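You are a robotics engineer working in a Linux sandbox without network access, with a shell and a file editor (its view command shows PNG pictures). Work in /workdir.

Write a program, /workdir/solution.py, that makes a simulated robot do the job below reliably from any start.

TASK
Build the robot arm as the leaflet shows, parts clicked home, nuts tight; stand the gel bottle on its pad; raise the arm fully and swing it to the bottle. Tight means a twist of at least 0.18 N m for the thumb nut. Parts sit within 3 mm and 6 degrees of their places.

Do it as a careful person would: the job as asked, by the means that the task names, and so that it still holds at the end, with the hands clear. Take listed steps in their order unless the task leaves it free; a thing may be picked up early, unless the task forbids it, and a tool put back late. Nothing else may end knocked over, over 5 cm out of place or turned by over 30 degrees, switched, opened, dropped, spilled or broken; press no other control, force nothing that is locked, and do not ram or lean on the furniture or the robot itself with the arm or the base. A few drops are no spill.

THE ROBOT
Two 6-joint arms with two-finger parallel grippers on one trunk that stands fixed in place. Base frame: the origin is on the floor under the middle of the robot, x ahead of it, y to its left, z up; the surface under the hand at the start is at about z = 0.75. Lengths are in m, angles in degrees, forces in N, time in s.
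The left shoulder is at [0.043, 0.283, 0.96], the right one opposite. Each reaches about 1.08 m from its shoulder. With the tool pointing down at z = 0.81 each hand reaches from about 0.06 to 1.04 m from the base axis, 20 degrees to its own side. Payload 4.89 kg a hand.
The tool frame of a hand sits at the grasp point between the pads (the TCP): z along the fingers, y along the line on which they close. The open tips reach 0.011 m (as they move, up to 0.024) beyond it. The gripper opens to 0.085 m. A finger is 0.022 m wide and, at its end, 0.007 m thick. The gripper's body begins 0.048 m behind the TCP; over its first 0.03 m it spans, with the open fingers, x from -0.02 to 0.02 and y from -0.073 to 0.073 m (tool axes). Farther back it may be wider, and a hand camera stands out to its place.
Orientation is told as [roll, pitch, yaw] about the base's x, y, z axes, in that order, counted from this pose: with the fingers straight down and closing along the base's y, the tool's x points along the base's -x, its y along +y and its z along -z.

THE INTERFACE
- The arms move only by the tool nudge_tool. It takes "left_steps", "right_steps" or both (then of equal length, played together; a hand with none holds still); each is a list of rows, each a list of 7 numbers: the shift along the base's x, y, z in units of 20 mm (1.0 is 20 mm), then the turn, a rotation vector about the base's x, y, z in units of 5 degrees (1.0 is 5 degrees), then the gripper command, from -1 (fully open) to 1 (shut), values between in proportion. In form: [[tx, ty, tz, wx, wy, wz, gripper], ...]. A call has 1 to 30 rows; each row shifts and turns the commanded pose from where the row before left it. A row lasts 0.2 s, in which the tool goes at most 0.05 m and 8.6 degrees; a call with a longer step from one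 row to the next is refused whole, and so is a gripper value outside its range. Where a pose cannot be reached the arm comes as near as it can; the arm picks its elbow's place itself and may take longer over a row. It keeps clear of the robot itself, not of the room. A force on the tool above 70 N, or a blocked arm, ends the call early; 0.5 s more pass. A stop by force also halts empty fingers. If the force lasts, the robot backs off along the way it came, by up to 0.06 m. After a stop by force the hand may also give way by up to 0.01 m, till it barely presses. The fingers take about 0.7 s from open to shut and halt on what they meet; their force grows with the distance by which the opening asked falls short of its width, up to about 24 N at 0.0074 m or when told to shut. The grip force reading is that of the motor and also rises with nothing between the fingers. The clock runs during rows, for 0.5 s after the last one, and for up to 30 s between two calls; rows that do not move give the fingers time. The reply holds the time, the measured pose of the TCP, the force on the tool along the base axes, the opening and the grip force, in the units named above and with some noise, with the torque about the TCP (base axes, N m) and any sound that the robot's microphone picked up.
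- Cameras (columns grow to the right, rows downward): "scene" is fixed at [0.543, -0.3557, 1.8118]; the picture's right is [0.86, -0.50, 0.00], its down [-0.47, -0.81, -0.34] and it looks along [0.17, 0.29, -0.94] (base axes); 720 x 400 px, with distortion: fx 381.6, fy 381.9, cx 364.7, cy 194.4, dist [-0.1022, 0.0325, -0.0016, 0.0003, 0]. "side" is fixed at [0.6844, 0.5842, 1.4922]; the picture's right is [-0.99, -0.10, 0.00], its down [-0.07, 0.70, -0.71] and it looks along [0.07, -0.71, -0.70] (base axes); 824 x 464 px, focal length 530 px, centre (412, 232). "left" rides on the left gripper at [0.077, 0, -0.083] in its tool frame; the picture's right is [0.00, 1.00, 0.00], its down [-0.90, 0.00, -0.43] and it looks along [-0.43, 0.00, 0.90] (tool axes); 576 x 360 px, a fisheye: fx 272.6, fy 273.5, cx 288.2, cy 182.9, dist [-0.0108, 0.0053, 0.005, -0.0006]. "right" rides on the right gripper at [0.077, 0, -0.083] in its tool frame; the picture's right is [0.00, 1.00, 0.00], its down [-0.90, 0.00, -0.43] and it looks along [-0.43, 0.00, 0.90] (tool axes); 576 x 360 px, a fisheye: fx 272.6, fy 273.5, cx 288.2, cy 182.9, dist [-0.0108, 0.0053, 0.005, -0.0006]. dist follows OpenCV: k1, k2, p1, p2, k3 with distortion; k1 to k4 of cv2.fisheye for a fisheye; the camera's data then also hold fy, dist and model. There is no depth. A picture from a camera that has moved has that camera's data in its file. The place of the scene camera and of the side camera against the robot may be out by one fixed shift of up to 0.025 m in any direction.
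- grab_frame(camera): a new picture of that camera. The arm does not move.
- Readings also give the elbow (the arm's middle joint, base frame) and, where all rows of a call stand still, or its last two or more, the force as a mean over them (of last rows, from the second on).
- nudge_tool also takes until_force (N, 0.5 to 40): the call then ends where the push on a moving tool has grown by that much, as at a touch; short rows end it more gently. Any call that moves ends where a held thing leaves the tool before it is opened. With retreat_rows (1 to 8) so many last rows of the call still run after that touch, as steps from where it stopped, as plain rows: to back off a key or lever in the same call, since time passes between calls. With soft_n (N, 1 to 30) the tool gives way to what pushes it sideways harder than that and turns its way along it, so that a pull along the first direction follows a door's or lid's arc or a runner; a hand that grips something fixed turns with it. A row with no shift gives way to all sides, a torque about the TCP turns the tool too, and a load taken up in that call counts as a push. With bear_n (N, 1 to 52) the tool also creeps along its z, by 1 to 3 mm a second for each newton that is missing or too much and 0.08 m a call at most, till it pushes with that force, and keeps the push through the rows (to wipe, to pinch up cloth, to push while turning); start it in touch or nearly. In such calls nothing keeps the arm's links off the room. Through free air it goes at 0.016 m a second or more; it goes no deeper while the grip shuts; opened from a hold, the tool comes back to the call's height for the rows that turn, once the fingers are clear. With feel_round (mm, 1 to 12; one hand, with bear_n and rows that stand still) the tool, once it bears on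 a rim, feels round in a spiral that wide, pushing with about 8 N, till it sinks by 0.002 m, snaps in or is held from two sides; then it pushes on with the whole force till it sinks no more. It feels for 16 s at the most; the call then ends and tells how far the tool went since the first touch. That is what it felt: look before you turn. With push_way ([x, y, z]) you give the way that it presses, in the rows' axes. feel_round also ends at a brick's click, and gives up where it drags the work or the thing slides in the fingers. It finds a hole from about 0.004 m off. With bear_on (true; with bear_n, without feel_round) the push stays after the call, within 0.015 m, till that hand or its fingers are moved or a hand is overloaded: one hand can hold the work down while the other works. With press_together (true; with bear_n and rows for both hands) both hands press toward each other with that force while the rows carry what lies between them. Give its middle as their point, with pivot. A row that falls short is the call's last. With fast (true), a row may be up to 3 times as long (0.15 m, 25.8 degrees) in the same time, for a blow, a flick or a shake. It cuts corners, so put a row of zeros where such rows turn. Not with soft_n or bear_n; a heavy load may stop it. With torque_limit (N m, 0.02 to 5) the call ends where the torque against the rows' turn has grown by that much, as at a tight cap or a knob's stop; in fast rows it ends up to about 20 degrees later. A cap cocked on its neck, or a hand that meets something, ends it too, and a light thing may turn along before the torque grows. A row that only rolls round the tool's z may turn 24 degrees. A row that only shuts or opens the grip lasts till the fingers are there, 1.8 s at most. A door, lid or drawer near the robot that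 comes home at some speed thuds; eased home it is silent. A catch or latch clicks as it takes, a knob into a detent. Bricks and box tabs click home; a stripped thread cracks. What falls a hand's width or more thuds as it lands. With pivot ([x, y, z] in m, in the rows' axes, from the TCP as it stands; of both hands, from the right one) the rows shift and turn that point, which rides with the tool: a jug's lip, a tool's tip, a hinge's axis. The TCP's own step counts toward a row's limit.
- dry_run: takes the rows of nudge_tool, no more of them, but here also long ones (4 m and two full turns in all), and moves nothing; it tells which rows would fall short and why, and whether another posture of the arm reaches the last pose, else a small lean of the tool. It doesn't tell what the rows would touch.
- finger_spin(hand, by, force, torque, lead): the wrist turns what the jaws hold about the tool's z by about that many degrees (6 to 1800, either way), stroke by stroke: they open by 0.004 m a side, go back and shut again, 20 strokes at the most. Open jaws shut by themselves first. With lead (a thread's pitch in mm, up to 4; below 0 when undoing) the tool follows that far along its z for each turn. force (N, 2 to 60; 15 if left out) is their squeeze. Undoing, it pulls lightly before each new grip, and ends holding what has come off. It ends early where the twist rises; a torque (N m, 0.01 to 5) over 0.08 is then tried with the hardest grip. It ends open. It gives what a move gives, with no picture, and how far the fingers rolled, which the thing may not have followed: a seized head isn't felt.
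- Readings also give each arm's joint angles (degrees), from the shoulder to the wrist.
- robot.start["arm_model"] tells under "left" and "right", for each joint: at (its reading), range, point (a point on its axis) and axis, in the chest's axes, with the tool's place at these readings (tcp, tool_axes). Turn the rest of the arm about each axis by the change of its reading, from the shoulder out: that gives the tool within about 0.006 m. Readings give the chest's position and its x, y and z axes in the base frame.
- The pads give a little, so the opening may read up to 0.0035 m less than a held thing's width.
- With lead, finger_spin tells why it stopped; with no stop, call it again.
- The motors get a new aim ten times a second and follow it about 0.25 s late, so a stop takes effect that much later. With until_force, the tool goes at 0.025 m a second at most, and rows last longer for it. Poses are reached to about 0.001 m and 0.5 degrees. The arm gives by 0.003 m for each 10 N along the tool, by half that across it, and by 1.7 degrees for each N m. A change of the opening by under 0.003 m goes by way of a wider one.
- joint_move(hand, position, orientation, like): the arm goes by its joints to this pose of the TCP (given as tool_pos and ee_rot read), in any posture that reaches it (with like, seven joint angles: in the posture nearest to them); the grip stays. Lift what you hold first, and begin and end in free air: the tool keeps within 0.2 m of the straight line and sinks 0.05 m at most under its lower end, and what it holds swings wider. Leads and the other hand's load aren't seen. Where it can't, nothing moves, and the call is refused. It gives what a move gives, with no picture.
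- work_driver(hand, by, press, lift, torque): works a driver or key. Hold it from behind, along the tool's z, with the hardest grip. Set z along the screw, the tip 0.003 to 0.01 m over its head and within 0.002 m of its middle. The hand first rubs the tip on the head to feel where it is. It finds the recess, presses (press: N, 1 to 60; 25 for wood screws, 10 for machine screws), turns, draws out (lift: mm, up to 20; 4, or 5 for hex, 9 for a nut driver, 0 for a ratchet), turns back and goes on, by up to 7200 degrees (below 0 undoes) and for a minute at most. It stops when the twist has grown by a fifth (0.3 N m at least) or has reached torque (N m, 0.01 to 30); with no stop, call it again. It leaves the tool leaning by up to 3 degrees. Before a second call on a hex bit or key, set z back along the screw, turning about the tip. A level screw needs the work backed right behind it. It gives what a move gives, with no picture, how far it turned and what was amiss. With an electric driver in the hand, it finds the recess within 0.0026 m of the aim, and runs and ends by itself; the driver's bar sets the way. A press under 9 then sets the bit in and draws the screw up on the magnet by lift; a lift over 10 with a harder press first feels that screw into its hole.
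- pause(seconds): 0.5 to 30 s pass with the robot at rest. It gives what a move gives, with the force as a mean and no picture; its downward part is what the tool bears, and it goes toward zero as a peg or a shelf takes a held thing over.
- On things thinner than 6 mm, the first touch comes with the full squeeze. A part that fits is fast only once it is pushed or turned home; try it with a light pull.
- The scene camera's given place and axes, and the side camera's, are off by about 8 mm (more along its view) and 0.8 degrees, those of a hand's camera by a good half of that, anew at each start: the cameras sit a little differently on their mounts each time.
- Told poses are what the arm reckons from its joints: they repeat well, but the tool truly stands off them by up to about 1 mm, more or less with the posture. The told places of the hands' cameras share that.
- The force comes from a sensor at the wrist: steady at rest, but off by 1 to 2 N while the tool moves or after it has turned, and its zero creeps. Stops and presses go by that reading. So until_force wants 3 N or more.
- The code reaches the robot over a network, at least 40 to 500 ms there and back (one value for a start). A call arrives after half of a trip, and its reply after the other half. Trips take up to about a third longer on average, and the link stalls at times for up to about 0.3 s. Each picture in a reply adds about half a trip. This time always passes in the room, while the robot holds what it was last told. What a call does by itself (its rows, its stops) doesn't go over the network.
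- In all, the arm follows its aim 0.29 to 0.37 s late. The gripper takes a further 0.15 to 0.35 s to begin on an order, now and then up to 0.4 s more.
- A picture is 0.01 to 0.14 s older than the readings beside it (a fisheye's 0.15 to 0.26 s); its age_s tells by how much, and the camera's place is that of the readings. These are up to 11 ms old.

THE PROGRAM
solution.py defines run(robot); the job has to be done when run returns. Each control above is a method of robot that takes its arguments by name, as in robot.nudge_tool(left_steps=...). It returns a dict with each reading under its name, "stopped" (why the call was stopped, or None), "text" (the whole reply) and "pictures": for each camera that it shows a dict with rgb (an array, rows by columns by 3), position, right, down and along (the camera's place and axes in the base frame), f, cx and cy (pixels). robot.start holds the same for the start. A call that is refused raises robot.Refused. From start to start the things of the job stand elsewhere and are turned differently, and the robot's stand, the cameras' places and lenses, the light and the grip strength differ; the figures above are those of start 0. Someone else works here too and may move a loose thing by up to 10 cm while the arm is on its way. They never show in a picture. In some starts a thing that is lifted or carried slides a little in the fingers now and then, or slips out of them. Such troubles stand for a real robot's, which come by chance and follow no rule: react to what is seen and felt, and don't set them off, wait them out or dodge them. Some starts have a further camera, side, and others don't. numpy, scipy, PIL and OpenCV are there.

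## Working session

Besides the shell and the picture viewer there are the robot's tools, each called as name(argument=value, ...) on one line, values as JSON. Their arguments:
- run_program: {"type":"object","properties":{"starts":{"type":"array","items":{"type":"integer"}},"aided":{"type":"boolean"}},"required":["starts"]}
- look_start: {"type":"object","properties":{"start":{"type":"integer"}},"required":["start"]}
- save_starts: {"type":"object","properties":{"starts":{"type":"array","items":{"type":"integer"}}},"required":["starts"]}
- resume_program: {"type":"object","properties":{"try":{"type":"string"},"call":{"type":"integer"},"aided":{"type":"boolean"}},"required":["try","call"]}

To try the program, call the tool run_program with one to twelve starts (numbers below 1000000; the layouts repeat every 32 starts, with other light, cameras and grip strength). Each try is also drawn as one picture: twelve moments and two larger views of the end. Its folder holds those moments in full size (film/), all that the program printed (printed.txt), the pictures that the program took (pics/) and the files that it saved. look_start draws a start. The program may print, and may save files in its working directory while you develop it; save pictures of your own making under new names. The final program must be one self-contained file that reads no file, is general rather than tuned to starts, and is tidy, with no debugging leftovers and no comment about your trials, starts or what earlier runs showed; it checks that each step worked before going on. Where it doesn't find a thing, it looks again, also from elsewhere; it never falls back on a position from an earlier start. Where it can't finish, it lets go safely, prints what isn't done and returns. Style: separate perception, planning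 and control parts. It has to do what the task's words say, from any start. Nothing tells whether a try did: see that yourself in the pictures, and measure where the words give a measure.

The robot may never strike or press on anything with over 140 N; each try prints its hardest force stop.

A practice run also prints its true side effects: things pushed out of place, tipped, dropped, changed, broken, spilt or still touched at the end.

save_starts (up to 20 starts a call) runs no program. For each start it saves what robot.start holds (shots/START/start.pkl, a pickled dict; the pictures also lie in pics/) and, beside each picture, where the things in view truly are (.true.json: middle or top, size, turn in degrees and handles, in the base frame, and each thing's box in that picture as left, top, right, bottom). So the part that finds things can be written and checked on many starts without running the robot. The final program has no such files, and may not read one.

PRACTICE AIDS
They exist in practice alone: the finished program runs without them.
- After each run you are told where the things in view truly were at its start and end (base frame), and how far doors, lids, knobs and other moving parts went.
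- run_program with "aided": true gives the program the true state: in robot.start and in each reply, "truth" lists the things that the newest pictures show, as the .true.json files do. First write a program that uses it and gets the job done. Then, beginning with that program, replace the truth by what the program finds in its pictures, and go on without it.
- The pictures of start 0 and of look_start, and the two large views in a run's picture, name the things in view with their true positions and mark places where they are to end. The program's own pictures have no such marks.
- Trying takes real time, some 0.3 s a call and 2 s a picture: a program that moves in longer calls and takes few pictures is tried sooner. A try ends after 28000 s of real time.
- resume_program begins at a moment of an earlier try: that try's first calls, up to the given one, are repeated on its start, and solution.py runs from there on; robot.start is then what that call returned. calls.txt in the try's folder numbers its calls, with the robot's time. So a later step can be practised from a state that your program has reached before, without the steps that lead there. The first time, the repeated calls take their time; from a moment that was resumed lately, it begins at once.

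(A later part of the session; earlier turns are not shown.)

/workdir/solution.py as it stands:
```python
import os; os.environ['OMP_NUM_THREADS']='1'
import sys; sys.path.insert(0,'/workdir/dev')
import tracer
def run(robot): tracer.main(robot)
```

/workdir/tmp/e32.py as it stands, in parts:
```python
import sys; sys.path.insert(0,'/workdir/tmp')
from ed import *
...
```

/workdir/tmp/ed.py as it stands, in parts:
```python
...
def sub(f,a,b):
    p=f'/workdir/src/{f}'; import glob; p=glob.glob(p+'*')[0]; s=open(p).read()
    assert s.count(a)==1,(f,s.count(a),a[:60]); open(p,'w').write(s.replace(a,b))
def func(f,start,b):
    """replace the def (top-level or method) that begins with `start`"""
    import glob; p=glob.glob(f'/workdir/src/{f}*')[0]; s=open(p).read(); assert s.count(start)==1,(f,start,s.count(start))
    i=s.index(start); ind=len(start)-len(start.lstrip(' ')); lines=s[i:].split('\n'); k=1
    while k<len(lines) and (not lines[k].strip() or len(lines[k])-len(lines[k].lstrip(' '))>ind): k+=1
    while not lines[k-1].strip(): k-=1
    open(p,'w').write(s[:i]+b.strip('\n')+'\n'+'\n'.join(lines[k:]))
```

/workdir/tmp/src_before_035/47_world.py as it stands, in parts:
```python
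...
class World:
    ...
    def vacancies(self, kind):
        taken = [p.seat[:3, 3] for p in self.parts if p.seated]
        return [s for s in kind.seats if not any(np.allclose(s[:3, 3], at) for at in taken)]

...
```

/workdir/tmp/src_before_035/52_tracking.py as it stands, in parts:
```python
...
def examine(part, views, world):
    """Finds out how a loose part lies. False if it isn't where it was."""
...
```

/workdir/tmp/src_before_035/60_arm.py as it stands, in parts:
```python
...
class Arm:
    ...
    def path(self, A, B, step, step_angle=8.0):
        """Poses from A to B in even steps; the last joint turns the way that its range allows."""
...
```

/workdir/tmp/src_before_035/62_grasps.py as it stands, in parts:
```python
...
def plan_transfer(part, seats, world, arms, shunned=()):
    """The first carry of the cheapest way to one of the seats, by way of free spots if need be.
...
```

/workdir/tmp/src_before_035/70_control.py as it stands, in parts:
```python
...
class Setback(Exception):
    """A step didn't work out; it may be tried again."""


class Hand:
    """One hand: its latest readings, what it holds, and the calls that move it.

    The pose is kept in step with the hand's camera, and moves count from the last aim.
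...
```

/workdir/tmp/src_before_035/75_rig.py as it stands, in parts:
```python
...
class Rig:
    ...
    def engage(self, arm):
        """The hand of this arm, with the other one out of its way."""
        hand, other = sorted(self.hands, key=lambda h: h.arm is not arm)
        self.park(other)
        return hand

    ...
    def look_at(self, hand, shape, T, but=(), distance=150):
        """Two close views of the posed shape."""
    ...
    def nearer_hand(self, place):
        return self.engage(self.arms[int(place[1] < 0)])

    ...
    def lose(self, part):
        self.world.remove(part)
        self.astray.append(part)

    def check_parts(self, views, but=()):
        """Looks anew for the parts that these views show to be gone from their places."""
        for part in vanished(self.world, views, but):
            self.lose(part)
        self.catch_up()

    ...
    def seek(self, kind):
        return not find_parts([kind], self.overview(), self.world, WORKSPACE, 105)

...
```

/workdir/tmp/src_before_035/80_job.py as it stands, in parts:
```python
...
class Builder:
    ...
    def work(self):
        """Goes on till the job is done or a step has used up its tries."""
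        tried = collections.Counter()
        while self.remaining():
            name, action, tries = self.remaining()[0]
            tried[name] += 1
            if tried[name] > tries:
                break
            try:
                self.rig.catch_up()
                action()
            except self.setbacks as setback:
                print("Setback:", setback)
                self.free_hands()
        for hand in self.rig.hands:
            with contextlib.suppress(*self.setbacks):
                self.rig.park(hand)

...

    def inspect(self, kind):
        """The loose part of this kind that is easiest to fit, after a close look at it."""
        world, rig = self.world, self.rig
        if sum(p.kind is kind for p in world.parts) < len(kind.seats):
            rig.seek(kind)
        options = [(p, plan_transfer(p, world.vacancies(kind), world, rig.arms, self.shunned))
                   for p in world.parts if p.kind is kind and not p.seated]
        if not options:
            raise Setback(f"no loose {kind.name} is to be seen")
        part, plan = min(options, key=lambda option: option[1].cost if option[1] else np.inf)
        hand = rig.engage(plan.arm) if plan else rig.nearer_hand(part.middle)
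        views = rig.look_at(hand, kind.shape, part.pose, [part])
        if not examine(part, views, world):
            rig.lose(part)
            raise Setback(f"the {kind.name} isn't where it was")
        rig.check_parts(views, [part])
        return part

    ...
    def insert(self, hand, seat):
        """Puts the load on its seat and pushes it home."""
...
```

```bash
cd /workdir && cat src/30_camera.py src/35_colour.py src/40_edges.py src/45_base.py src/50_clutter.py; cat tmp/ed.py
```

```text
# --------------------------------------------------------------------------------------
# Perception: pictures
# --------------------------------------------------------------------------------------

@dataclass
class Camera:
    """How a camera differs from its description: its seat on the mount and its colour cast."""
    mount: np.ndarray = field(default_factory=lambda: np.eye(4))
    cast: np.ndarray = field(default_factory=lambda: np.zeros(3))


class View:
    """One picture of a hand's camera, whose frame has x right, y down and z along."""

    def __init__(self, picture, camera, gap):
        u, _, vt = np.linalg.svd(np.array([picture[k] for k in ("right", "down", "along")]).T)
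        self.told = pose(u @ vt, np.asarray(picture["position"]) * 1000)
        self.tool = self.told @ inv(HAND_CAMERA)
        self.camera, self.gripper = camera, gripper_shape(round(gap, 1))
        self.focal = np.array([picture["f"], picture["fy"]])
        self.centre = np.array([picture["cx"], picture["cy"]])
        self.dist = [float(k) for k in picture["dist"]]
        self.rgb = np.asarray(picture["rgb"])
        self.tone = cv2.GaussianBlur(np.sqrt(self.rgb.astype(np.float32) + 8) * 16, (0, 0), 0.6)
        self.remount()

    def remount(self):
        self.pose = self.told @ self.camera.mount

    @property
    def eye(self):
        return self.pose[:3, 3]

    def grain(self):
        """The picture's edges, softened, as the cosine and sine of twice their direction."""
        u, v = (cv2.Sobel(self.tone, cv2.CV_32F, i, 1 - i, scale=1 / 8) for i in (1, 0))
        energy = (u * u + v * v).mean(2)
        field = np.dstack([(v * v - u * u).mean(2), -2 * (u * v).mean(2)])
        around = cv2.GaussianBlur(energy, (0, 0), 1.5)
        return cv2.GaussianBlur(field / (around + 12)[..., None], (0, 0), 0.8)

    def project(self, points):
        local = (points - self.eye.astype(points.dtype)) @ self.pose[:3, :3].astype(points.dtype)
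        x, y, z = local[..., 0], local[..., 1], local[..., 2]
        r = np.sqrt(x * x + y * y) + 1e-9
        t = np.minimum(np.arctan2(r, z), 1.5)
        s, k = t * t, self.dist
        gain = t * (1 + s * (k[0] + s * (k[1] + s * (k[2] + s * k[3])))) / r
        (fx, fy), (cx, cy) = self.focal.tolist(), self.centre.tolist()
        return np.stack([x * gain * fx + cx, y * gain * fy + cy], -1)

    def within(self, pixels, margin=3):
        height, width = self.rgb.shape[:2]
        u, v = pixels[..., 0], pixels[..., 1]
        radius = np.hypot(u - self.centre[0], v - self.centre[1])
        return (v > margin) & (v < height - 1 - margin) & (radius < width / 2 - margin)

    def sees(self, points, screens=()):
        """Which points are in the picture and behind neither the gripper nor the screens."""
        seen = self.within(self.project(points))
        for shape, T, grown in [(self.gripper, self.tool, 0.5), *screens]:
            back = inv(T)
            ahead, eye = apply(back, points[seen]), apply(back, self.eye)
            rays = unit(ahead - eye)
            near = np.linalg.norm(np.cross(shape.middle - eye, rays), axis=1) < shape.radius + 2
            if near.any():
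                seen[np.flatnonzero(seen)[near]] = ~shape.hides(ahead[near], eye, grown)
        return seen

    def silhouette(self, solids, T, border=1):
        mask = np.zeros(self.rgb.shape[:2], np.uint8)
        for solid in solids:
            pixels = self.project(apply(T, solid.corners))
            cv2.fillConvexPoly(mask, cv2.convexHull(np.round(pixels).astype(np.int32)), 1)
        return cv2.dilate(mask, np.ones((2 * border + 1,) * 2, np.uint8)) > 0


def sample(image, pixels):
    """The image's values at a two-dimensional array of pixel places."""
    pixels = np.asarray(pixels, np.float32)
    return cv2.remap(image, pixels[..., 0], pixels[..., 1], cv2.INTER_LINEAR,
                     borderMode=cv2.BORDER_CONSTANT)


# --------------------------------------------------------------------------------------
# Perception: finding shapes by their paints
# --------------------------------------------------------------------------------------

def log_colour(rgb):
    logs = np.log(cv2.GaussianBlur(rgb.astype(np.float32), (0, 0), 0.7) + 6)
    return logs @ np.array([[1 / 3, 1, 0], [1 / 3, -1, 1], [1 / 3, 0, -1]], np.float32)


def balance(camera, views):
    """Takes the camera's colour cast from the greys of the board and the base plate."""
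    grid = np.mgrid[600:960:6, -460:220:6].reshape(2, -1).T
    points = np.c_[grid, np.full(len(grid), TABLE + PLATE_TOP)]
    colours = np.vstack([sample(log_colour(v.rgb), v.project(points)[None])[0][v.sees(points)]
                         for v in views])
    grey = seen = (np.array(PAINTS["mat"][0][1]) + PAINTS["plate"][0][1]) / 2
    for width in (0.12, 0.1, 0.08, 0.06, 0.05, 0.04, 0.04):
        weights = np.exp(-0.5 * np.sum((colours - seen)[:, 1:] ** 2, 1) / width ** 2)
        seen = weights @ colours / weights.sum()
    camera.cast = seen - grey


class Evidence:
    """How much each pixel of a view speaks for each paint; naught where it is accounted for.

    A colour is weighed against how common it is in the picture, away from the part sought.
    """

    def __init__(self, view, known=(), sought=None):
        self.view = view
        self.colour = log_colour(view.rgb) - view.camera.cast.astype(np.float32)
        grid = np.indices(view.rgb.shape[:2]).transpose(1, 2, 0)[..., ::-1]
        self.open = view.within(grid) & ~view.silhouette(view.gripper.solids, view.tool, 3)
        widths, counts = np.array([0.12, 0.04, 0.04]), (32, 72, 64)
        bins = np.clip((self.colour - (2, -1.3, -0.9)) / widths, 0, np.subtract(counts, 1))
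        bins = np.ravel_multi_index(tuple(bins.astype(int).transpose(2, 0, 1)), counts)
        around = self.open
        if sought:
            around = around & ~view.silhouette(sought.kind.solids, sought.pose, 14)
        share = np.bincount(bins[around], minlength=np.prod(counts)) / (around.sum() + 1)
        density = ndimage.gaussian_filter(share.reshape(counts), 0.8) / widths.prod()
        self._usual = np.log(density.astype(np.float32).ravel() + 0.05)[bins]
        self._odds = {}
        for shape, T in known:
            self.account_for(shape, T)

    def odds(self, paint):
        if paint not in self._odds:
            density = 1e-6
            for weight, mean, spread in PAINTS[paint]:
                spread = np.float32(spread)
                distance = np.square(self.colour - np.float32(mean)) @ spread ** -2
                density = density + np.exp(-0.5 * distance) * (weight / spread.prod() / 15.7)
            usual = 0.5 if paint in GROUND_PAINTS else self._usual
            self._odds[paint] = np.clip(np.log(density) - usual, -2, 2.5)
        return self._odds[paint]

    def account_for(self, shape, T):
        """Takes out the pixels that show this thing, unless it serves as the ground."""
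        for paint in {s.paint for s in shape.solids} - GROUND_PAINTS:
            mask = self.view.silhouette([s for s in shape.solids if s.paint == paint], T, 2)
            if paint and mask.any():
                matching = (self.odds(paint) > -1).astype(np.uint8)
                mask &= cv2.dilate(matching, np.ones((5, 5), np.uint8)) > 0
            self.open &= ~mask

    def map(self, paint):
        return self.odds(paint) * self.open


class Matcher:
    """Scores poses of a shape by how well its paints and its contour agree with the pictures."""

    def __init__(self, shape, evidences):
        self.shape, self.evidences = shape, evidences
        paints = np.array([str(s.paint) for s in shape.solids])[shape.patches[:, 7].astype(int)]
        self.groups = [(shape.patches[paints == paint].astype(np.float32),
                        [e.map(paint) for e in evidences])
                       for paint in sorted(set(paints) - {"None"})]

    def _sights(self, poses, view):
        eyes = np.einsum("nji,nj->ni", poses[:, :3, :3], view.eye - poses[:, :3, 3])
        return unit(eyes - self.shape.middle).astype(np.float32)

    def paint_scores(self, poses):
        """The log odds of each pose, summed over the area that faces the cameras."""
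        poses = np.asarray(poses, np.float32)
        total = np.zeros(len(poses))
        for patches, maps in self.groups:
            points = patches[:, :3] @ poses[:, :3, :3].transpose(0, 2, 1) + poses[:, None, :3, 3]
            for evidence, odds in zip(self.evidences, maps):
                facing = np.maximum(self._sights(poses, evidence.view) @ patches[:, 3:6].T, 0)
                total += (sample(odds, evidence.view.project(points)) * facing) @ patches[:, 6]
        return total

    def scores(self, poses):
        poses = np.asarray(poses, np.float32)
        total = self.paint_scores(poses)
        back, at = poses[:, :3, :3].transpose(0, 2, 1), poses[:, None, :3, 3]
        for view in (e.view for e in self.evidences):
            rows = self.shape.contours[np.argmax(self._sights(poses, view) @ SIGHTS.T, 1)]
            pixels = view.project(rows[..., :3] @ back + at)
            u, v = (view.project((rows[..., :3] + rows[..., 3:6]) @ back + at) - pixels).T
            cosine, sine = sample(view.grain, pixels).T
            along = (cosine * (u * u - v * v) + sine * 2 * u * v) / (u * u + v * v + 1e-6)
            total += 20 * (along - 0.2).sum(0) * rows[:, 0, 6]
        return total

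    def agreement(self, T):
        """The mean log odds over what is in view, and the share of the shape that this is."""
        seen = whole = 1e-6
        for patches, _ in self.groups:
            for evidence in self.evidences:
                sight = self._sights(T[None], evidence.view)[0]
                area = np.maximum(patches[:, 3:6] @ sight, 0) * patches[:, 6]
                pixels = evidence.view.project(apply(T, patches[None, :, :3]))
                seen += area @ sample(evidence.open.astype(np.float32), pixels)[0]
                whole += area.sum()
        return self.paint_scores([T])[0] / max(seen, 0.2 * whole), seen / whole

    def placings(self, T, place, corners, spacing):
        """T at all headings, shifted so that each point amid the corners comes to the place."""
        low, high = apply(T, corners).min(0), apply(T, corners).max(0)
        xs, ys = (low[i] + _spread(high[i] - low[i], spacing) for i in (0, 1))
        anchored = np.array([shift(-x, -y, 0) @ T for x in xs for y in ys])
        turns = np.outer(np.arange(0, 360, min(15, 50 * spacing / self.shape.radius)), np.eye(6)[5])
        return (shift(*place[:2], 0) @ twists(turns)[:, None] @ anchored).reshape(-1, 4, 4)

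    def evolve(self, poses, score, step, rounds, level=False, keep=12, brood=8):
        """The best poses that come of these by random steps, which move them by about step."""
        random = np.random.default_rng(0)
        half = (self.shape.high - self.shape.low) / 2
        spread = step * np.r_[1, 1, 1, np.degrees(1 / np.sqrt(half @ half - half ** 2))]
        spread *= [1, 1, 0, 0, 0, 1] if level else 1
        centre = shift(self.shape.middle)
        poses = np.asarray(poses)
        scores = score(poses)
        for shrink in np.geomspace(1, 0.2, rounds):
            best = np.argsort(-scores)[:keep]
            size = (len(best) * brood, 6)
            steps = random.normal(size=size) * (random.random(size) < 0.6) * spread * shrink
            young = np.repeat(poses[best], brood, 0) @ centre @ twists(steps) @ inv(centre)
            poses, scores = np.vstack([poses[best], young]), np.r_[scores[best], score(young)]
        return poses[np.argmax(scores)]


def blobs(paint, evidences, region, heights, size, count):
    """The places in the region (x and y bounds) where the views agree most on this paint."""
    cell = 4.0
    xs, ys = (np.arange(*bounds, cell, dtype=np.float32) for bounds in region)
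    maps = [np.dstack([e.map(paint), e.open]).astype(np.float32) for e in evidences]
    layers = []
    for z in heights:
        points = np.dstack([*np.meshgrid(xs, ys), np.full((len(ys), len(xs)), z, np.float32)])
        odds, seen = sum(sample(m, e.view.project(points))
                         for m, e in zip(maps, evidences)).transpose(2, 0, 1)
        spot, around = (cv2.GaussianBlur(odds / (seen + 0.5), (0, 0), width / cell)
                        for width in (size, 3 * size))
        layers.append(np.where(spot > -0.3, spot - 0.7 * around, 0))
    score, level = np.max(layers, 0), np.argmax(layers, 0)
    peaks = (score == ndimage.maximum_filter(score, int(6 * size / cell) | 1)) & (score > 0.1)
    peaks = sorted(np.argwhere(peaks).tolist(), key=lambda p: -score[p[0], p[1]])[:count]
    return [np.array([xs[j], ys[i], heights[level[i, j]]], float) for i, j in peaks]


def best_for(evidences, point, count):
    """The evidences whose views show the point unhidden, the nearest first."""
    point = np.asarray(point, float)
    showing = [e for e in evidences if e.view.sees(point[None])[0]]
    return sorted(showing, key=lambda e: np.linalg.norm(e.view.eye - point))[:count]


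# --------------------------------------------------------------------------------------
# Perception: fitting shapes to the edges in pictures
# --------------------------------------------------------------------------------------

class Outline:
    """The edge points of a posed shape that one view shows, with the contrast across each."""

    STEP = 0.5

    def __init__(self, shape, T, view, reach, screens=()):
        self.view = view
        rows, trust, contrast = shape.contour(apply(inv(T), view.eye))
        seen = view.sees(apply(T, rows[:, :3]), screens)
        rows, self.trust = rows[seen], trust[seen]
        self.points = rows[:, :3]
        self.pixels = view.project(apply(T, self.points))
        along = view.project(apply(T, self.points + 0.1 * rows[:, 3:6])) - self.pixels
        self.trust *= np.minimum(1, np.linalg.norm(along, axis=1) * shape.edge_spacing * 4)
        along = unit(along)
        self.across = along[:, ::-1] * [1, -1]
        count = int(np.ceil(reach / self.STEP))
        self.offsets = np.arange(-count, count + 1) * self.STEP
        self.peaks = np.zeros((len(rows), len(self.offsets)))
        self.places = self.peaks + self.offsets
        if len(rows):
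            self._find_peaks(along, count)
            self.peaks /= contrast[seen, None]

    def _find_peaks(self, along, count):
        steps = np.arange(-count - 2, count + 3) * self.STEP
        line = self.pixels[:, None] + steps[:, None] * self.across[:, None]
        tone = sum(sample(self.view.tone, line + s * along[:, None]) for s in (-1, 0, 1)) / 3
        slope = tone[:, 2:] - tone[:, :-2]
        grey = slope.mean(2)
        slope = np.sqrt(grey ** 2 + 2 * np.sum((slope - grey[..., None]) ** 2, 2))
        before, here, after = slope[:, :-2], slope[:, 1:-1], slope[:, 2:]
        self.peaks = np.where((here >= before) & (here > after), here, 0)
        bend = np.minimum(before - 2 * here + after, -1e-6)
        self.places = self.offsets + self.STEP * np.clip((before - after) / (2 * bend), -1, 1)

    def offset(self, T):
        """How far across its edge each point has moved when the shape has the pose T."""
        points = self.points @ T[..., :3, :3].swapaxes(-1, -2) + T[..., None, :3, 3]
        return dot(self.view.project(points) - self.pixels, self.across)

    def match(self, T, slack):
        """Each point's way to its likeliest edge (pixels) and the weight that this deserves."""
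        gaps = self.places - self.offset(T)[:, None]
        strength = self.peaks ** 2 / (self.peaks ** 2 + 36) * (self.peaks + 10) ** 0.5
        best = np.argmax(strength * np.exp(-0.5 * (gaps / (1.5 * slack)) ** 2), 1)
        rows = np.arange(len(best))
        gap, peak = gaps[rows, best], self.peaks[rows, best]
        return gap, self.trust * peak ** 2 / (peak ** 2 + 36) / (1 + (gap / slack) ** 2) ** 2

    def rates(self, T, frame):
        """How the offsets change when the shape shifts and turns in the given frame."""
        world = apply(T, self.points)
        pixels = self.view.project(world)
        slope = np.stack([np.sum((self.view.project(world + 0.01 * axis) - pixels)
                                 * self.across, 1) for axis in frame[:3, :3].T], 1) / 0.01
        return np.c_[slope, np.radians(np.cross(apply(inv(frame), world), slope))]


@dataclass
class Fit:
    """What has been fitted, with the amount of edge that it calls for and the amount found."""
    values: np.ndarray
    pose: np.ndarray
    wanted: float
    found: float

    @property
    def support(self):
        return self.found / (self.wanted + 5)

    @property
    def weight(self):
        return self.found - 0.25 * self.wanted


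def adjust(shapes, poses_for, doubt, views, reach, screens=(), start=None):
    """Finds the values, each near zero within its doubt, that put the shapes on the views' edges.

    poses_for: gives the shapes' poses for the values. reach: how far to look, in pixels.
    """
    stiffness = np.diag(1 / np.asarray(doubt, float) ** 2)
    values = np.zeros(len(doubt)) if start is None else np.array(start, float)
    for slacks in ((reach / 2, reach / 2, reach / 3, reach / 4), (1.0, 0.8, 0.7, 0.6, 0.6)):
        poses = poses_for(values)
        varied = np.array([poses_for(values + step) for step in 0.01 * np.eye(len(values))])
        outlines = []
        for i, view in itertools.product(range(len(shapes)), views):
            others = [(s, T, 0.0) for j, (s, T) in enumerate(zip(shapes, poses)) if j != i]
            outline = Outline(shapes[i], poses[i], view, 2 * slacks[0] + 1, [*screens, *others])
            outlines.append((i, outline, outline.offset(varied[:, i]).T / 0.01))
        for slack in slacks:
            normal, pull = stiffness.copy(), -stiffness @ values
            for i, outline, rate in outlines:
                gap, weight = outline.match(poses[i], slack)
                weight = weight / (4 * slack ** 2)
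                normal += rate.T @ (rate * weight[:, None])
                pull += rate.T @ (weight * gap)
            values = values + np.linalg.solve(normal, pull)
            poses = poses_for(values)
    return Fit(values, poses[0], sum(o.trust.sum() for _, o, _ in outlines),
               sum(o.match(poses[i], 1.2)[1].sum() for i, o, _ in outlines))


def fit_edges(shape, T, views, doubt, reach=4.0, screens=(), axes=np.eye(4), start=None):
    """Adjusts one shape by three shifts along the axes and three turns about its middle."""
    frame = pose(axes[:3, :3], apply(T, shape.middle))
    within = inv(frame) @ T
    return adjust([shape], lambda step: [frame @ twist(step) @ within], doubt, views, reach,
                  screens, start)


# --------------------------------------------------------------------------------------
# Perception: the base, the board and the cameras' mounts
# --------------------------------------------------------------------------------------

WORKSPACE = ((380.0, 1100.0), (-760.0, 480.0))
LANDMARKS = Shape(BASE.solids[1:], 3.0, 9.0)


def find_base(views, landmarks=LANDMARKS):
    """The base's rough pose, or None."""
    evidences = [Evidence(v) for v in views]
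    found = []
    for blob in blobs("teal", evidences, WORKSPACE, [TABLE + 35], 15, 6):
        matcher = Matcher(landmarks, best_for(evidences, blob, 5))
        poses = matcher.placings(shift(0, 0, TABLE + BOARD_TOP), blob, TURNTABLE[0].corners, 20)
        found.append(matcher.evolve(poses, matcher.paint_scores, 10, 6, True, 8, 6))
    if not found:
        return None
    matcher = Matcher(landmarks, evidences)
    T = matcher.evolve(found, matcher.paint_scores, 5, 6, True, 4, 8)
    return T if matcher.agreement(T)[0] > 0.3 else None


def calibrate(camera, views, base):
    """Fits the camera's mount to the base and the finger pads; returns the base's fit."""
    doubt = np.array([5, 5, 8, 0.5, 0.5, 0.5, 6, 6, 0.7, 0.1, 0.1, 3])
    first = base
    for slack in (8, 8, 6, 5, 4, 3, 2.5, 2, 1.5, 1, 0.8, 0.6, 0.6):
        normal = np.diag(doubt ** -2.0)
        pull = -normal @ np.r_[untwist(camera.mount), untwist(inv(first) @ base)]
        for view in views:
            pads = Shape(view.gripper.solids[:2], 1.0)
            for shape, T in [(BASE, base)] + [(pads, view.tool)] * (slack < 3):
                outline = Outline(shape, T, view, 2 * slack + 1)
                gap, weight = outline.match(T, slack)
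                rate = np.c_[-outline.rates(T, view.pose), outline.rates(T, T) * (shape is BASE)]
                weight = weight / (4 * slack ** 2)
                normal += rate.T @ (rate * weight[:, None])
                pull += rate.T @ (weight * gap)
        step = np.linalg.solve(normal, pull)
        camera.mount, base = camera.mount @ twist(step[:6]), base @ twist(step[6:])
        for view in views:
            view.remount()
    return fit_edges(BASE, base, views, [1, 1, 0.5, 0.05, 0.05, 0.3], 2)


def find_board(views, base):
    """The pose of the board on which the base stands. Its racks are on the robot's side."""
    matcher = Matcher(BOARD, [Evidence(v) for v in views])
    for _, maps in matcher.groups:
        for odds, view in zip(maps, views):
            odds[view.silhouette(BASE.solids, base)] = 0
    level = shift(0, 0, base[2, 3] - BOARD_TOP)
    poses = matcher.placings(level, base[:3, 3], BOARD.corners * 0.8, 40)
    T = matcher.evolve(poses[poses[:, 0, 1] > 0.5], matcher.paint_scores, 25, 14, True)
    for reach in (10, 6, 4):
        T = fit_edges(BOARD, T, views, [5, 5, 0.1, 0.01, 0.01, 2], reach, [(BASE, base, 0)]).pose
    return T


def find_clutter(views, world):
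    """How high unknown things may stand on each cell of a 5 mm grid over the workspace.

    A place is free if the views look through it onto the bare table or onto known things.
    """
    xs, ys = (np.arange(low + 2.5, high, 5, dtype=np.float32) for low, high in WORKSPACE)
    grid = np.dstack(np.meshgrid(xs, ys, indexing="ij"))
    maps = []
    for view in views:
        evidence = Evidence(view)
        redness, warmth = (evidence.colour - PAINTS["wood"][0][1]).transpose(2, 0, 1)[1:]
        bare = (np.abs(redness - 0.02) < 0.13) & (np.abs(warmth - 0.1) < 0.23)
        for shape, T in world.things() + [(BOARD, world.board)]:
            bare |= view.silhouette(shape.solids, T, 3)
        maps.append(np.dstack([bare & evidence.open, evidence.open]).astype(np.float32))
    heights = np.zeros(grid.shape[:2], np.float32)
    standing = grid[..., 0] > world.front + 30
    for height in (8, 16, 25, 35, 45, 55, 65, 80, 100, 125, 150, 190):
        points = np.dstack([grid, np.full_like(heights, TABLE + height)])
        free, seen = cv2.split(sum(sample(m, v.project(points)) for m, v in zip(maps, views)))
        standing &= free < np.maximum(0.8, 0.2 * seen)
        heights[standing] = height + 5
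    return ndimage.grey_closing(ndimage.grey_opening(heights, 2), 5) + TABLE
import re,sys
def sub(f,a,b):
    p=f'/workdir/src/{f}'; import glob; p=glob.glob(p+'*')[0]; s=open(p).read()
    assert s.count(a)==1,(f,s.count(a),a[:60]); open(p,'w').write(s.replace(a,b))
def func(f,start,b):
    """replace the def (top-level or method) that begins with `start`"""
    import glob; p=glob.glob(f'/workdir/src/{f}*')[0]; s=open(p).read(); assert s.count(start)==1,(f,start,s.count(start))
    i=s.index(start); ind=len(start)-len(start.lstrip(' ')); lines=s[i:].split('\n'); k=1
    while k<len(lines) and (not lines[k].strip() or len(lines[k])-len(lines[k].lstrip(' '))>ind): k+=1
    while not lines[k-1].strip(): k-=1
    open(p,'w').write(s[:i]+b.strip('\n')+'\n'+'\n'.join(lines[k:]))
```

```bash
cd /workdir && cat > tmp/e36.py <<'E'
import sys; sys.path.insert(0,'/workdir/tmp')
from ed import *
sub('70','''    """A step didn't work out; it may be tried again."""
''','''    """A step didn't work out; it may be tried again."""


class Impasse(Exception):
    """A step can't be done."""
''')
sub('80','''            except self.setbacks as setback:
                print("Setback:", setback)
''','''            except Impasse as impasse:
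                print("Giving up:", impasse)
                break
            except self.setbacks as setback:
                print("Setback:", setback)
''')
sub('80','''"""Goes on till the job is done or a step has used up its tries."""''','''"""Goes on till the job is done, or a step can't be done or has used up its tries."""''')
func('80','    def inspect(','''
    def loose(self, kind):
        """The loose parts of this kind, after a search for any that are missing."""
        parts = self.world.parts
        for _ in range(4):
            if sum(p.kind is kind for p in parts) < len(kind.seats):
                self.rig.seek(kind)
            found = [p for p in parts if p.kind is kind and not p.seated]
            if found:
                return found
        raise Impasse(f"no loose {kind.name} is to be seen")

    def inspect(self, kind):
        """The loose part of this kind that is easiest to fit, after a close look at it."""
        world, rig = self.world, self.rig
        options = [(p, plan_transfer(p, world.vacancies(kind), world, rig.arms, self.shunned))
                   for p in self.loose(kind)]
        part, plan = min(options, key=lambda option: option[1].cost if option[1] else np.inf)
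        hand = rig.engage(plan.arm) if plan else rig.nearer_hand(part.middle)
        expected = part.middle
        views = rig.look_at(hand, kind.shape, part.pose, [part])
        if not examine(part, views, world):
            rig.lose(part)
            raise Setback(f"the {kind.name} isn't where it was")
        rig.check_parts(views, [part])
        if np.linalg.norm(part.middle - expected) > 15:
            raise Setback(f"the {kind.name} has moved and needs another look")
        return part
''')
E
python3 tmp/e36.py && cat src/*.py > solution.py && python3 -c "import solution" && python3 -m pyflakes solution.py 2>&1 | head; awk 'length>100' solution.py | wc -l; wc -l solution.py; cp solution.py tmp/final_036.py; nproc; free -g | head -2; df -h /workdir | tail -1
```

```text
python3.13: No module named pyflakes
0
2452 solution.py
2
               total        used        free      shared  buff/cache   available
Mem:               3           0           3           0           0           3
/dev/vda        252G  6.2G   75G   8% /
```

run_program(starts=[73,74,75,76,77,78], aided=false)

```text
start 73: the program ran to its end; ended at 1119 s after 372 calls; force stops 0; side effects: none; picture: runs/036_start73/film.png
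truly, at the start (base frame, m): arm base middle [0.82, -0.19, 0.796], turned -90.0 degrees; teal forearm middle [0.826, -0.464, 0.76], turned 114.0 degrees; hand gel bottle middle [0.685, -0.518, 0.794], turned -108.0 degrees; blue cell middle [0.704, 0.141, 0.769], turned -179.0 degrees; blue cell middle [0.708, 0.058, 0.769], turned 64.0 degrees; battery cover middle [0.926, 0.073, 0.773], turned 51.0 degrees; orange shoulder motor middle [0.834, 0.087, 0.797], turned 88.0 degrees; brass counterweight middle [0.827, 0.223, 0.759], turned -68.0 degrees; thumb nut middle [0.707, 0.236, 0.757], turned -94.0 degrees; thumb nut middle [0.791, 0.104, 0.767], turned 119.0 degrees; cream wrist motor middle [0.776, 0.024, 0.779], turned -108.0 degrees; orange gripper block middle [0.605, -0.055, 0.765], turned -174.0 degrees; jaw middle [0.651, 0.246, 0.756], turned 116.0 degrees; jaw middle [0.625, -0.305, 0.766], turned -5.0 degrees; arm kit board middle [0.772, -0.09, 0.758], turned -90.0 degrees; upper arm middle [0.857, -0.123, 0.82], turned to -0.0 degrees (shut 0.0, open 25.0)
truly, at the end (base frame, m): arm base middle [0.82, -0.19, 0.796], turned -90.0 degrees; teal forearm middle [0.816, -0.184, 0.888], turned -113.0 degrees; hand gel bottle middle [0.755, -0.318, 0.816], turned 107.0 degrees; blue cell middle [0.755, -0.147, 0.785], turned -90.0 degrees; blue cell middle [0.755, -0.073, 0.785], turned -90.0 degrees; battery cover middle [0.755, -0.11, 0.786], turned -90.0 degrees; orange shoulder motor middle [0.894, -0.106, 0.82], turned 66.0 degrees; brass counterweight middle [0.875, -0.049, 0.818], turned -114.0 degrees; thumb nut middle [0.822, -0.169, 0.89], turned -171.0 degrees; thumb nut middle [0.841, -0.126, 0.868], turned 73.0 degrees; cream wrist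 motor middle [0.81, -0.197, 0.918], turned -114.0 degrees; orange gripper block middle [0.794, -0.235, 0.928], turned 67.0 degrees; jaw middle [0.808, -0.258, 0.945], turned -113.0 degrees; jaw middle [0.767, -0.24, 0.945], turned -113.0 degrees
truly, parts that move: upper arm turns from 0 (shut) to 25 (open) degrees: -0 at the start, -0 to 25 on the way, 25 at the end; blue press top turns from 0 (shut) to 20 (open) degrees: 0 at the start, 0 to 0 on the way, 0 at the end; arm turntable turns from 0 (shut) to 24 (open) degrees: 0 at the start, 0 to 24 on the way, 24 at the end
The arm is built, raised and swung.

start 74: the program ran to its end; ended at 1490 s after 506 calls; force stops 0; side effects: none; picture: runs/036_start74/film.png
truly, at the start (base frame, m): arm base middle [0.897, -0.171, 0.796], turned 89.0 degrees; teal forearm middle [0.716, -0.275, 0.777], turned 91.0 degrees; hand gel bottle middle [0.771, -0.385, 0.794], turned -166.0 degrees; blue cell middle [0.75, 0.186, 0.769], turned 92.0 degrees; blue cell middle [0.717, 0.095, 0.769], turned -90.0 degrees; battery cover middle [0.982, 0.12, 0.772], turned 37.0 degrees; orange shoulder motor middle [0.794, 0.224, 0.797], turned -177.0 degrees; brass counterweight middle [0.835, 0.269, 0.759], turned -20.0 degrees; thumb nut middle [0.755, 0.275, 0.757], turned 162.0 degrees; thumb nut middle [0.863, 0.216, 0.767], turned 171.0 degrees; cream wrist motor middle [0.673, 0.091, 0.779], turned 23.0 degrees; orange gripper block middle [0.824, 0.089, 0.77], turned -114.0 degrees; jaw middle [0.678, -0.061, 0.766], turned 55.0 degrees; jaw middle [0.716, -0.124, 0.766], turned 5.0 degrees; blue press top middle [0.771, -0.385, 0.85], turned to 0.0 degrees (shut 0.0, open 20.0); gel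 bottle cap middle [0.771, -0.385, 0.836], turned -166.0 degrees
truly, at the end (base frame, m): arm base middle [0.897, -0.171, 0.796], turned 89.0 degrees; teal forearm middle [0.901, -0.176, 0.888], turned 66.0 degrees; hand gel bottle middle [0.964, -0.044, 0.816], turned -86.0 degrees; blue cell middle [0.96, -0.289, 0.785], turned 89.0 degrees; blue cell middle [0.961, -0.215, 0.785], turned 88.0 degrees; battery cover middle [0.96, -0.252, 0.786], turned 89.0 degrees; orange shoulder motor middle [0.822, -0.253, 0.82], turned 65.0 degrees; brass counterweight middle [0.839, -0.31, 0.818], turned 65.0 degrees; thumb nut middle [0.875, -0.234, 0.868], turned 147.0 degrees; thumb nut middle [0.895, -0.192, 0.89], turned 128.0 degrees; cream wrist motor middle [0.907, -0.163, 0.918], turned 65.0 degrees; orange gripper block middle [0.923, -0.125, 0.928], turned -114.0 degrees; jaw middle [0.909, -0.102, 0.945], turned 66.0 degrees; jaw middle [0.95, -0.12, 0.945], turned 66.0 degrees
truly, parts that move: blue press top turns from 0 (shut) to 20 (open) degrees: 0 at the start, 0 to 0 on the way, 0 at the end; upper arm turns from 0 (shut) to 25 (open) degrees: -0 at the start, -0 to 25 on the way, 25 at the end; arm turntable turns from 0 (shut) to 24 (open) degrees: 0 at the start, 0 to 24 on the way, 24 at the end
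Setback: the counterweight isn't where it was
The arm is built, raised and swung.

start 75: the program ran to its end; ended at 1135 s after 369 calls; force stops 0; side effects: none; picture: runs/036_start75/film.png
truly, at the start (base frame, m): arm base middle [0.72, -0.29, 0.796], turned -90.0 degrees; teal forearm middle [0.636, -0.552, 0.76], turned 61.0 degrees; hand gel bottle middle [0.741, -0.543, 0.794], turned -116.0 degrees; blue cell middle [0.544, 0.063, 0.769], turned 75.0 degrees; blue cell middle [0.698, 0.071, 0.769], turned -24.0 degrees; battery cover middle [0.821, 0.007, 0.773], turned 130.0 degrees; orange shoulder motor middle [0.577, 0.137, 0.787], turned 36.0 degrees; brass counterweight middle [0.523, -0.302, 0.769], turned 23.0 degrees; thumb nut middle [0.612, 0.078, 0.767], turned 158.0 degrees; thumb nut middle [0.695, 0.134, 0.757], turned -169.0 degrees; cream wrist motor middle [0.573, -0.057, 0.779], turned 7.0 degrees; orange gripper block middle [0.605, -0.012, 0.77], turned 85.0 degrees; jaw middle [0.555, -0.204, 0.766], turned 91.0 degrees; jaw middle [0.558, -0.12, 0.766], turned 60.0 degrees; blue press top middle [0.741, -0.543, 0.85], turned to 0.0 degrees (shut 0.0, open 20.0); gel bottle cap middle [0.741, -0.543, 0.836], turned -116.0 degrees
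truly, at the end (base frame, m): arm base middle [0.72, -0.29, 0.796], turned -90.0 degrees; teal forearm middle [0.716, -0.284, 0.888], turned -113.0 degrees; hand gel bottle middle [0.655, -0.419, 0.816], turned 90.0 degrees; blue cell middle [0.655, -0.173, 0.785], turned -90.0 degrees; battery cover middle [0.655, -0.21, 0.786], turned -90.0 degrees; orange shoulder motor middle [0.794, -0.206, 0.82], turned -114.0 degrees; brass counterweight middle [0.775, -0.15, 0.818], turned 66.0 degrees; thumb nut middle [0.741, -0.226, 0.868], turned 95.0 degrees; thumb nut middle [0.722, -0.269, 0.89], turned 102.0 degrees; cream wrist motor middle [0.71, -0.298, 0.918], turned -113.0 degrees; orange gripper block middle [0.694, -0.336, 0.928], turned 67.0 degrees; jaw middle [0.709, -0.359, 0.945], turned -113.0 degrees; jaw middle [0.667, -0.341, 0.945], turned -114.0 degrees; blue press top middle [0.655, -0.419, 0.872], turned to 0.0 degrees (shut 0.0, open 20.0); gel bottle cap middle [0.655, -0.419, 0.858], turned 90.0 degrees
truly, parts that move: blue press top turns from 0 (shut) to 20 (open) degrees: 0 at the start, 0 to 0 on the way, 0 at the end; upper arm turns from 0 (shut) to 25 (open) degrees: -0 at the start, -0 to 25 on the way, 25 at the end; arm turntable turns from 0 (shut) to 24 (open) degrees: 0 at the start, 0 to 24 on the way, 24 at the end; battery charger lid turns from 0 (shut) to 125 (open) degrees: -0 at the start, -0 to -0 on the way, -0 at the end
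The arm is built, raised and swung.

start 76: the program ran to its end; ended at 1277 s after 392 calls; force stops 0; side effects: none; picture: runs/036_start76/film.png
truly, at the start (base frame, m): arm base middle [0.77, -0.14, 0.796], turned -90.0 degrees; teal forearm middle [0.595, -0.31, 0.77], turned 117.0 degrees; hand gel bottle middle [0.727, -0.392, 0.794], turned 62.0 degrees; blue cell middle [0.742, 0.293, 0.759], turned 80.0 degrees; blue cell middle [0.647, -0.028, 0.769], turned 98.0 degrees; battery cover middle [0.837, 0.145, 0.773], turned -90.0 degrees; orange shoulder motor middle [0.594, 0.276, 0.787], turned -22.0 degrees; brass counterweight middle [0.671, 0.282, 0.759], turned 8.0 degrees; thumb nut middle [0.556, -0.023, 0.757], turned 98.0 degrees; thumb nut middle [0.581, 0.18, 0.767], turned 64.0 degrees; cream wrist motor middle [0.668, 0.207, 0.779], turned -19.0 degrees; orange gripper block middle [0.725, 0.137, 0.77], turned 162.0 degrees; jaw middle [0.601, -0.095, 0.766], turned 163.0 degrees; jaw middle [0.754, 0.223, 0.766], turned 23.0 degrees; upper arm middle [0.807, -0.074, 0.82], turned to -0.0 degrees (shut 0.0, open 25.0); arm kit board middle [0.722, -0.04, 0.758], turned -90.0 degrees
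truly, at the end (base frame, m): arm base middle [0.77, -0.14, 0.796], turned -90.0 degrees; teal forearm middle [0.765, -0.135, 0.888], turned -114.0 degrees; hand gel bottle middle [0.705, -0.268, 0.816], turned 106.0 degrees; blue cell middle [0.705, -0.023, 0.785], turned -90.0 degrees; blue cell middle [0.705, -0.097, 0.786], turned -90.0 degrees; battery cover middle [0.705, -0.06, 0.786], turned -90.0 degrees; orange shoulder motor middle [0.844, -0.056, 0.82], turned -114.0 degrees; brass counterweight middle [0.825, 0.001, 0.818], turned -114.0 degrees; thumb nut middle [0.772, -0.119, 0.89], turned 73.0 degrees; thumb nut middle [0.791, -0.076, 0.868], turned -6.0 degrees; cream wrist motor middle [0.759, -0.148, 0.918], turned 66.0 degrees; orange gripper block middle [0.742, -0.186, 0.928], turned 66.0 degrees; jaw middle [0.716, -0.191, 0.945], turned -114.0 degrees; jaw middle [0.757, -0.209, 0.945], turned -114.0 degrees
truly, parts that move: upper arm turns from 0 (shut) to 25 (open) degrees: -0 at the start, -0 to 25 on the way, 24.9 at the end; blue press top turns from 0 (shut) to 20 (open) degrees: 0 at the start, 0 to 0 on the way, 0 at the end; arm turntable turns from 0 (shut) to 24 (open) degrees: 0 at the start, 0 to 23.9 on the way, 23.9 at the end
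Setback: the battery cover isn't where it was
The arm is built, raised and swung.

start 77: the program ran to its end; ended at 1716 s after 524 calls; force stops 0; side effects: none; picture: runs/036_start77/film.png
truly, at the start (base frame, m): arm base middle [0.797, -0.298, 0.796], turned 83.0 degrees; teal forearm middle [0.6, -0.408, 0.776], turned 69.0 degrees; hand gel bottle middle [0.71, -0.533, 0.794], turned 125.0 degrees; blue cell middle [0.672, 0.134, 0.759], turned -103.0 degrees; blue cell middle [0.58, -0.141, 0.769], turned -35.0 degrees; battery cover middle [0.848, 0.011, 0.773], turned 0.0 degrees; orange shoulder motor middle [0.777, -0.073, 0.797], turned 71.0 degrees; brass counterweight middle [0.714, -0.057, 0.769], turned 132.0 degrees; thumb nut middle [0.574, 0.101, 0.759], turned 40.0 degrees; thumb nut middle [0.591, -0.084, 0.767], turned -143.0 degrees; cream wrist motor middle [0.714, 0.045, 0.779], turned -39.0 degrees; orange gripper block middle [0.731, 0.127, 0.76], turned -137.0 degrees; jaw middle [0.654, 0.019, 0.766], turned 91.0 degrees; jaw middle [0.642, -0.166, 0.766], turned -90.0 degrees; upper arm middle [0.752, -0.36, 0.82], turned to -0.0 degrees (shut 0.0, open 25.0); blue press top middle [0.71, -0.533, 0.85], turned to 0.0 degrees (shut 0.0, open 20.0)
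truly, at the end (base frame, m): arm base middle [0.797, -0.298, 0.796], turned 83.0 degrees; teal forearm middle [0.8, -0.304, 0.888], turned 61.0 degrees; hand gel bottle middle [0.876, -0.18, 0.816], turned -127.0 degrees; blue cell middle [0.848, -0.422, 0.785], turned 83.0 degrees; blue cell middle [0.856, -0.349, 0.785], turned 84.0 degrees; battery cover middle [0.852, -0.386, 0.786], turned 83.0 degrees; orange shoulder motor middle [0.714, -0.373, 0.82], turned 59.0 degrees; brass counterweight middle [0.726, -0.432, 0.818], turned 60.0 degrees; thumb nut middle [0.769, -0.36, 0.868], turned 61.0 degrees; thumb nut middle [0.793, -0.319, 0.89], turned 150.0 degrees; cream wrist motor middle [0.807, -0.292, 0.918], turned 60.0 degrees; orange gripper block middle [0.828, -0.256, 0.928], turned -119.0 degrees; jaw middle [0.815, -0.231, 0.945], turned 61.0 degrees; jaw middle [0.855, -0.253, 0.945], turned 61.0 degrees
truly, parts that move: upper arm turns from 0 (shut) to 25 (open) degrees: -0 at the start, -0 to 25 on the way, 25 at the end; blue press top turns from 0 (shut) to 20 (open) degrees: 0 at the start, 0 to 0 on the way, 0 at the end; battery charger lid turns from 0 (shut) to 125 (open) degrees: -0 at the start, -0 to -0 on the way, -0 at the end; arm turntable turns from 0 (shut) to 24 (open) degrees: 0 at the start, 0 to 24 on the way, 24 at the end
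Setback: the battery cover slipped out of the fingers
Setback: the shoulder motor slipped out of the fingers
Setback: the shoulder motor slipped out of the fingers
Setback: the gripper block slipped out of the fingers
Setback: the gel bottle has slid or met something
The arm is built, raised and swung.

start 78: the program ran to its end; ended at 1518 s after 472 calls; force stops 0; side effects: none; picture: runs/036_start78/film.png
truly, at the start (base frame, m): arm base middle [0.87, -0.19, 0.796], turned -90.0 degrees; teal forearm middle [0.717, -0.258, 0.777], turned -90.0 degrees; hand gel bottle middle [0.709, -0.439, 0.794], turned -144.0 degrees; blue cell middle [0.652, 0.098, 0.759], turned 95.0 degrees; blue cell middle [0.774, 0.186, 0.769], turned 96.0 degrees; battery cover middle [0.985, 0.036, 0.772], turned 22.0 degrees; orange shoulder motor middle [0.866, 0.172, 0.797], turned 145.0 degrees; brass counterweight middle [0.675, 0.164, 0.769], turned 159.0 degrees; thumb nut middle [0.775, 0.121, 0.767], turned 99.0 degrees; thumb nut middle [0.805, 0.253, 0.757], turned 158.0 degrees; cream wrist motor middle [0.859, 0.021, 0.779], turned 56.0 degrees; orange gripper block middle [0.78, 0.061, 0.77], turned -149.0 degrees; jaw middle [0.687, -0.042, 0.766], turned 0.0 degrees; jaw middle [0.718, -0.135, 0.766], turned 171.0 degrees; blue press top middle [0.709, -0.439, 0.85], turned to 0.0 degrees (shut 0.0, open 20.0); gel bottle cap middle [0.709, -0.439, 0.836], turned -144.0 degrees
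truly, at the end (base frame, m): arm base middle [0.87, -0.19, 0.796], turned -90.0 degrees; teal forearm middle [0.866, -0.184, 0.888], turned -113.0 degrees; hand gel bottle middle [0.806, -0.318, 0.816], turned 82.0 degrees; blue cell middle [0.805, -0.147, 0.785], turned -90.0 degrees; blue cell middle [0.805, -0.073, 0.785], turned -90.0 degrees; battery cover middle [0.805, -0.11, 0.786], turned -90.0 degrees; orange shoulder motor middle [0.943, -0.106, 0.82], turned 67.0 degrees; brass counterweight middle [0.925, -0.049, 0.818], turned 66.0 degrees; thumb nut middle [0.872, -0.169, 0.89], turned 8.0 degrees; thumb nut middle [0.891, -0.126, 0.868], turned 118.0 degrees; cream wrist motor middle [0.861, -0.197, 0.918], turned 67.0 degrees; orange gripper block middle [0.845, -0.236, 0.928], turned -113.0 degrees; jaw middle [0.859, -0.259, 0.945], turned -113.0 degrees; jaw middle [0.818, -0.241, 0.945], turned -112.0 degrees
truly, parts that move: blue press top turns from 0 (shut) to 20 (open) degrees: 0 at the start, 0 to 0 on the way, 0 at the end; upper arm turns from 0 (shut) to 25 (open) degrees: -0 at the start, -0 to 25 on the way, 25 at the end; arm turntable turns from 0 (shut) to 24 (open) degrees: -0 at the start, -0 to 24 on the way, 24 at the end
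Setback: the battery cover doesn't sit in the fingers as it should
The arm is built, raised and swung.
```

View /workdir/runs/036_start77/film.png

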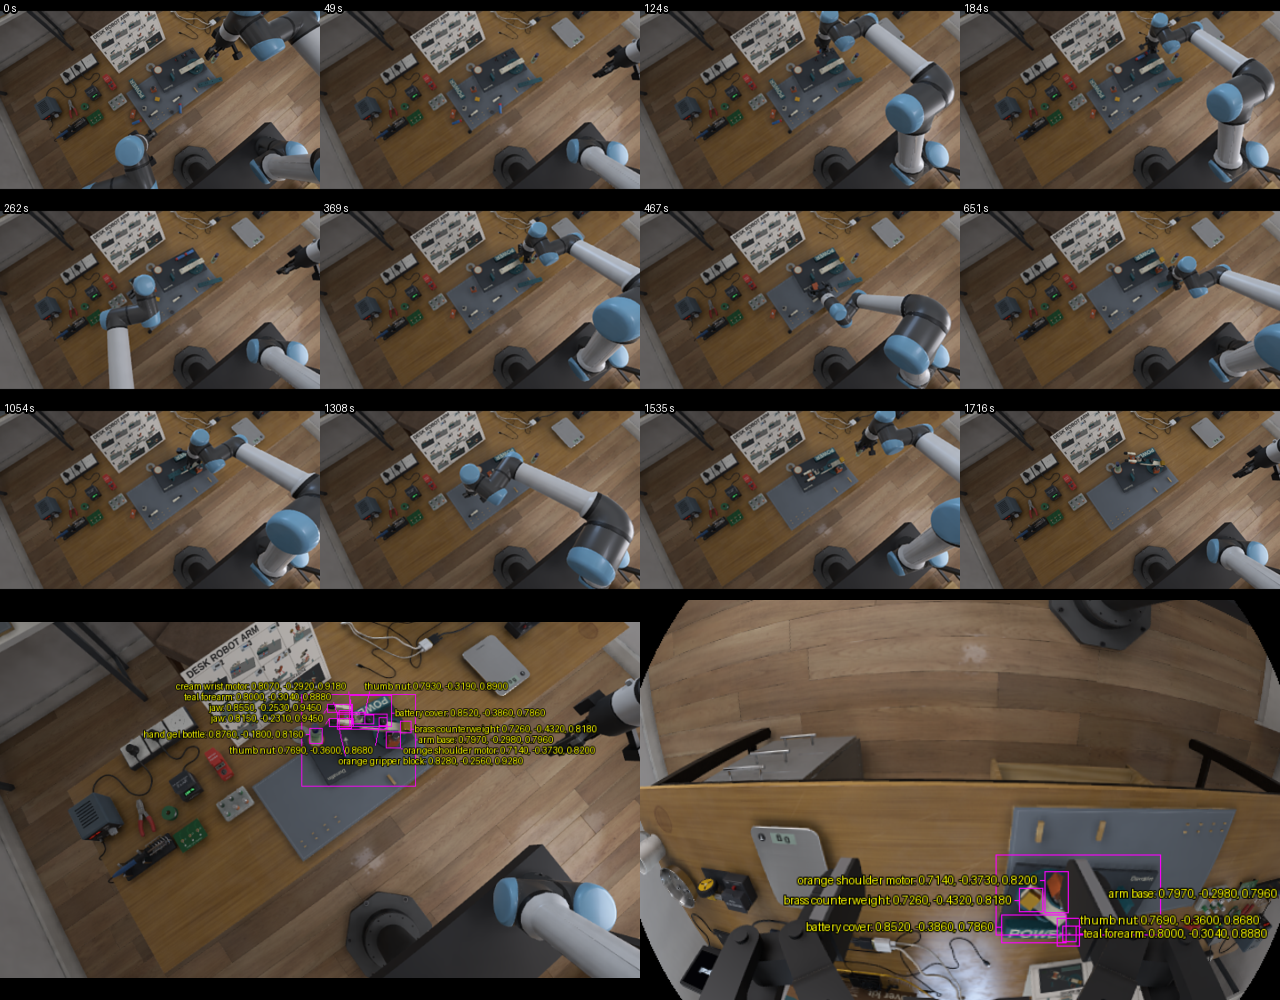

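```bash
cd /workdir && ls runs/036_start77 && cat runs/036_start77/printed.txt && awk '{print $4}' runs/036_start77/calls.txt | sort | uniq -c
```

```text
calls.txt
film
film.png
pics
printed.txt
solution.py
Setback: the battery cover slipped out of the fingers
Setback: the shoulder motor slipped out of the fingers
Setback: the shoulder motor slipped out of the fingers
Setback: the gripper block slipped out of the fingers
Setback: the gel bottle has slid or met something
The arm is built, raised and swung.
      6 finger_spin
    126 grab_frame
    392 nudge_tool
```

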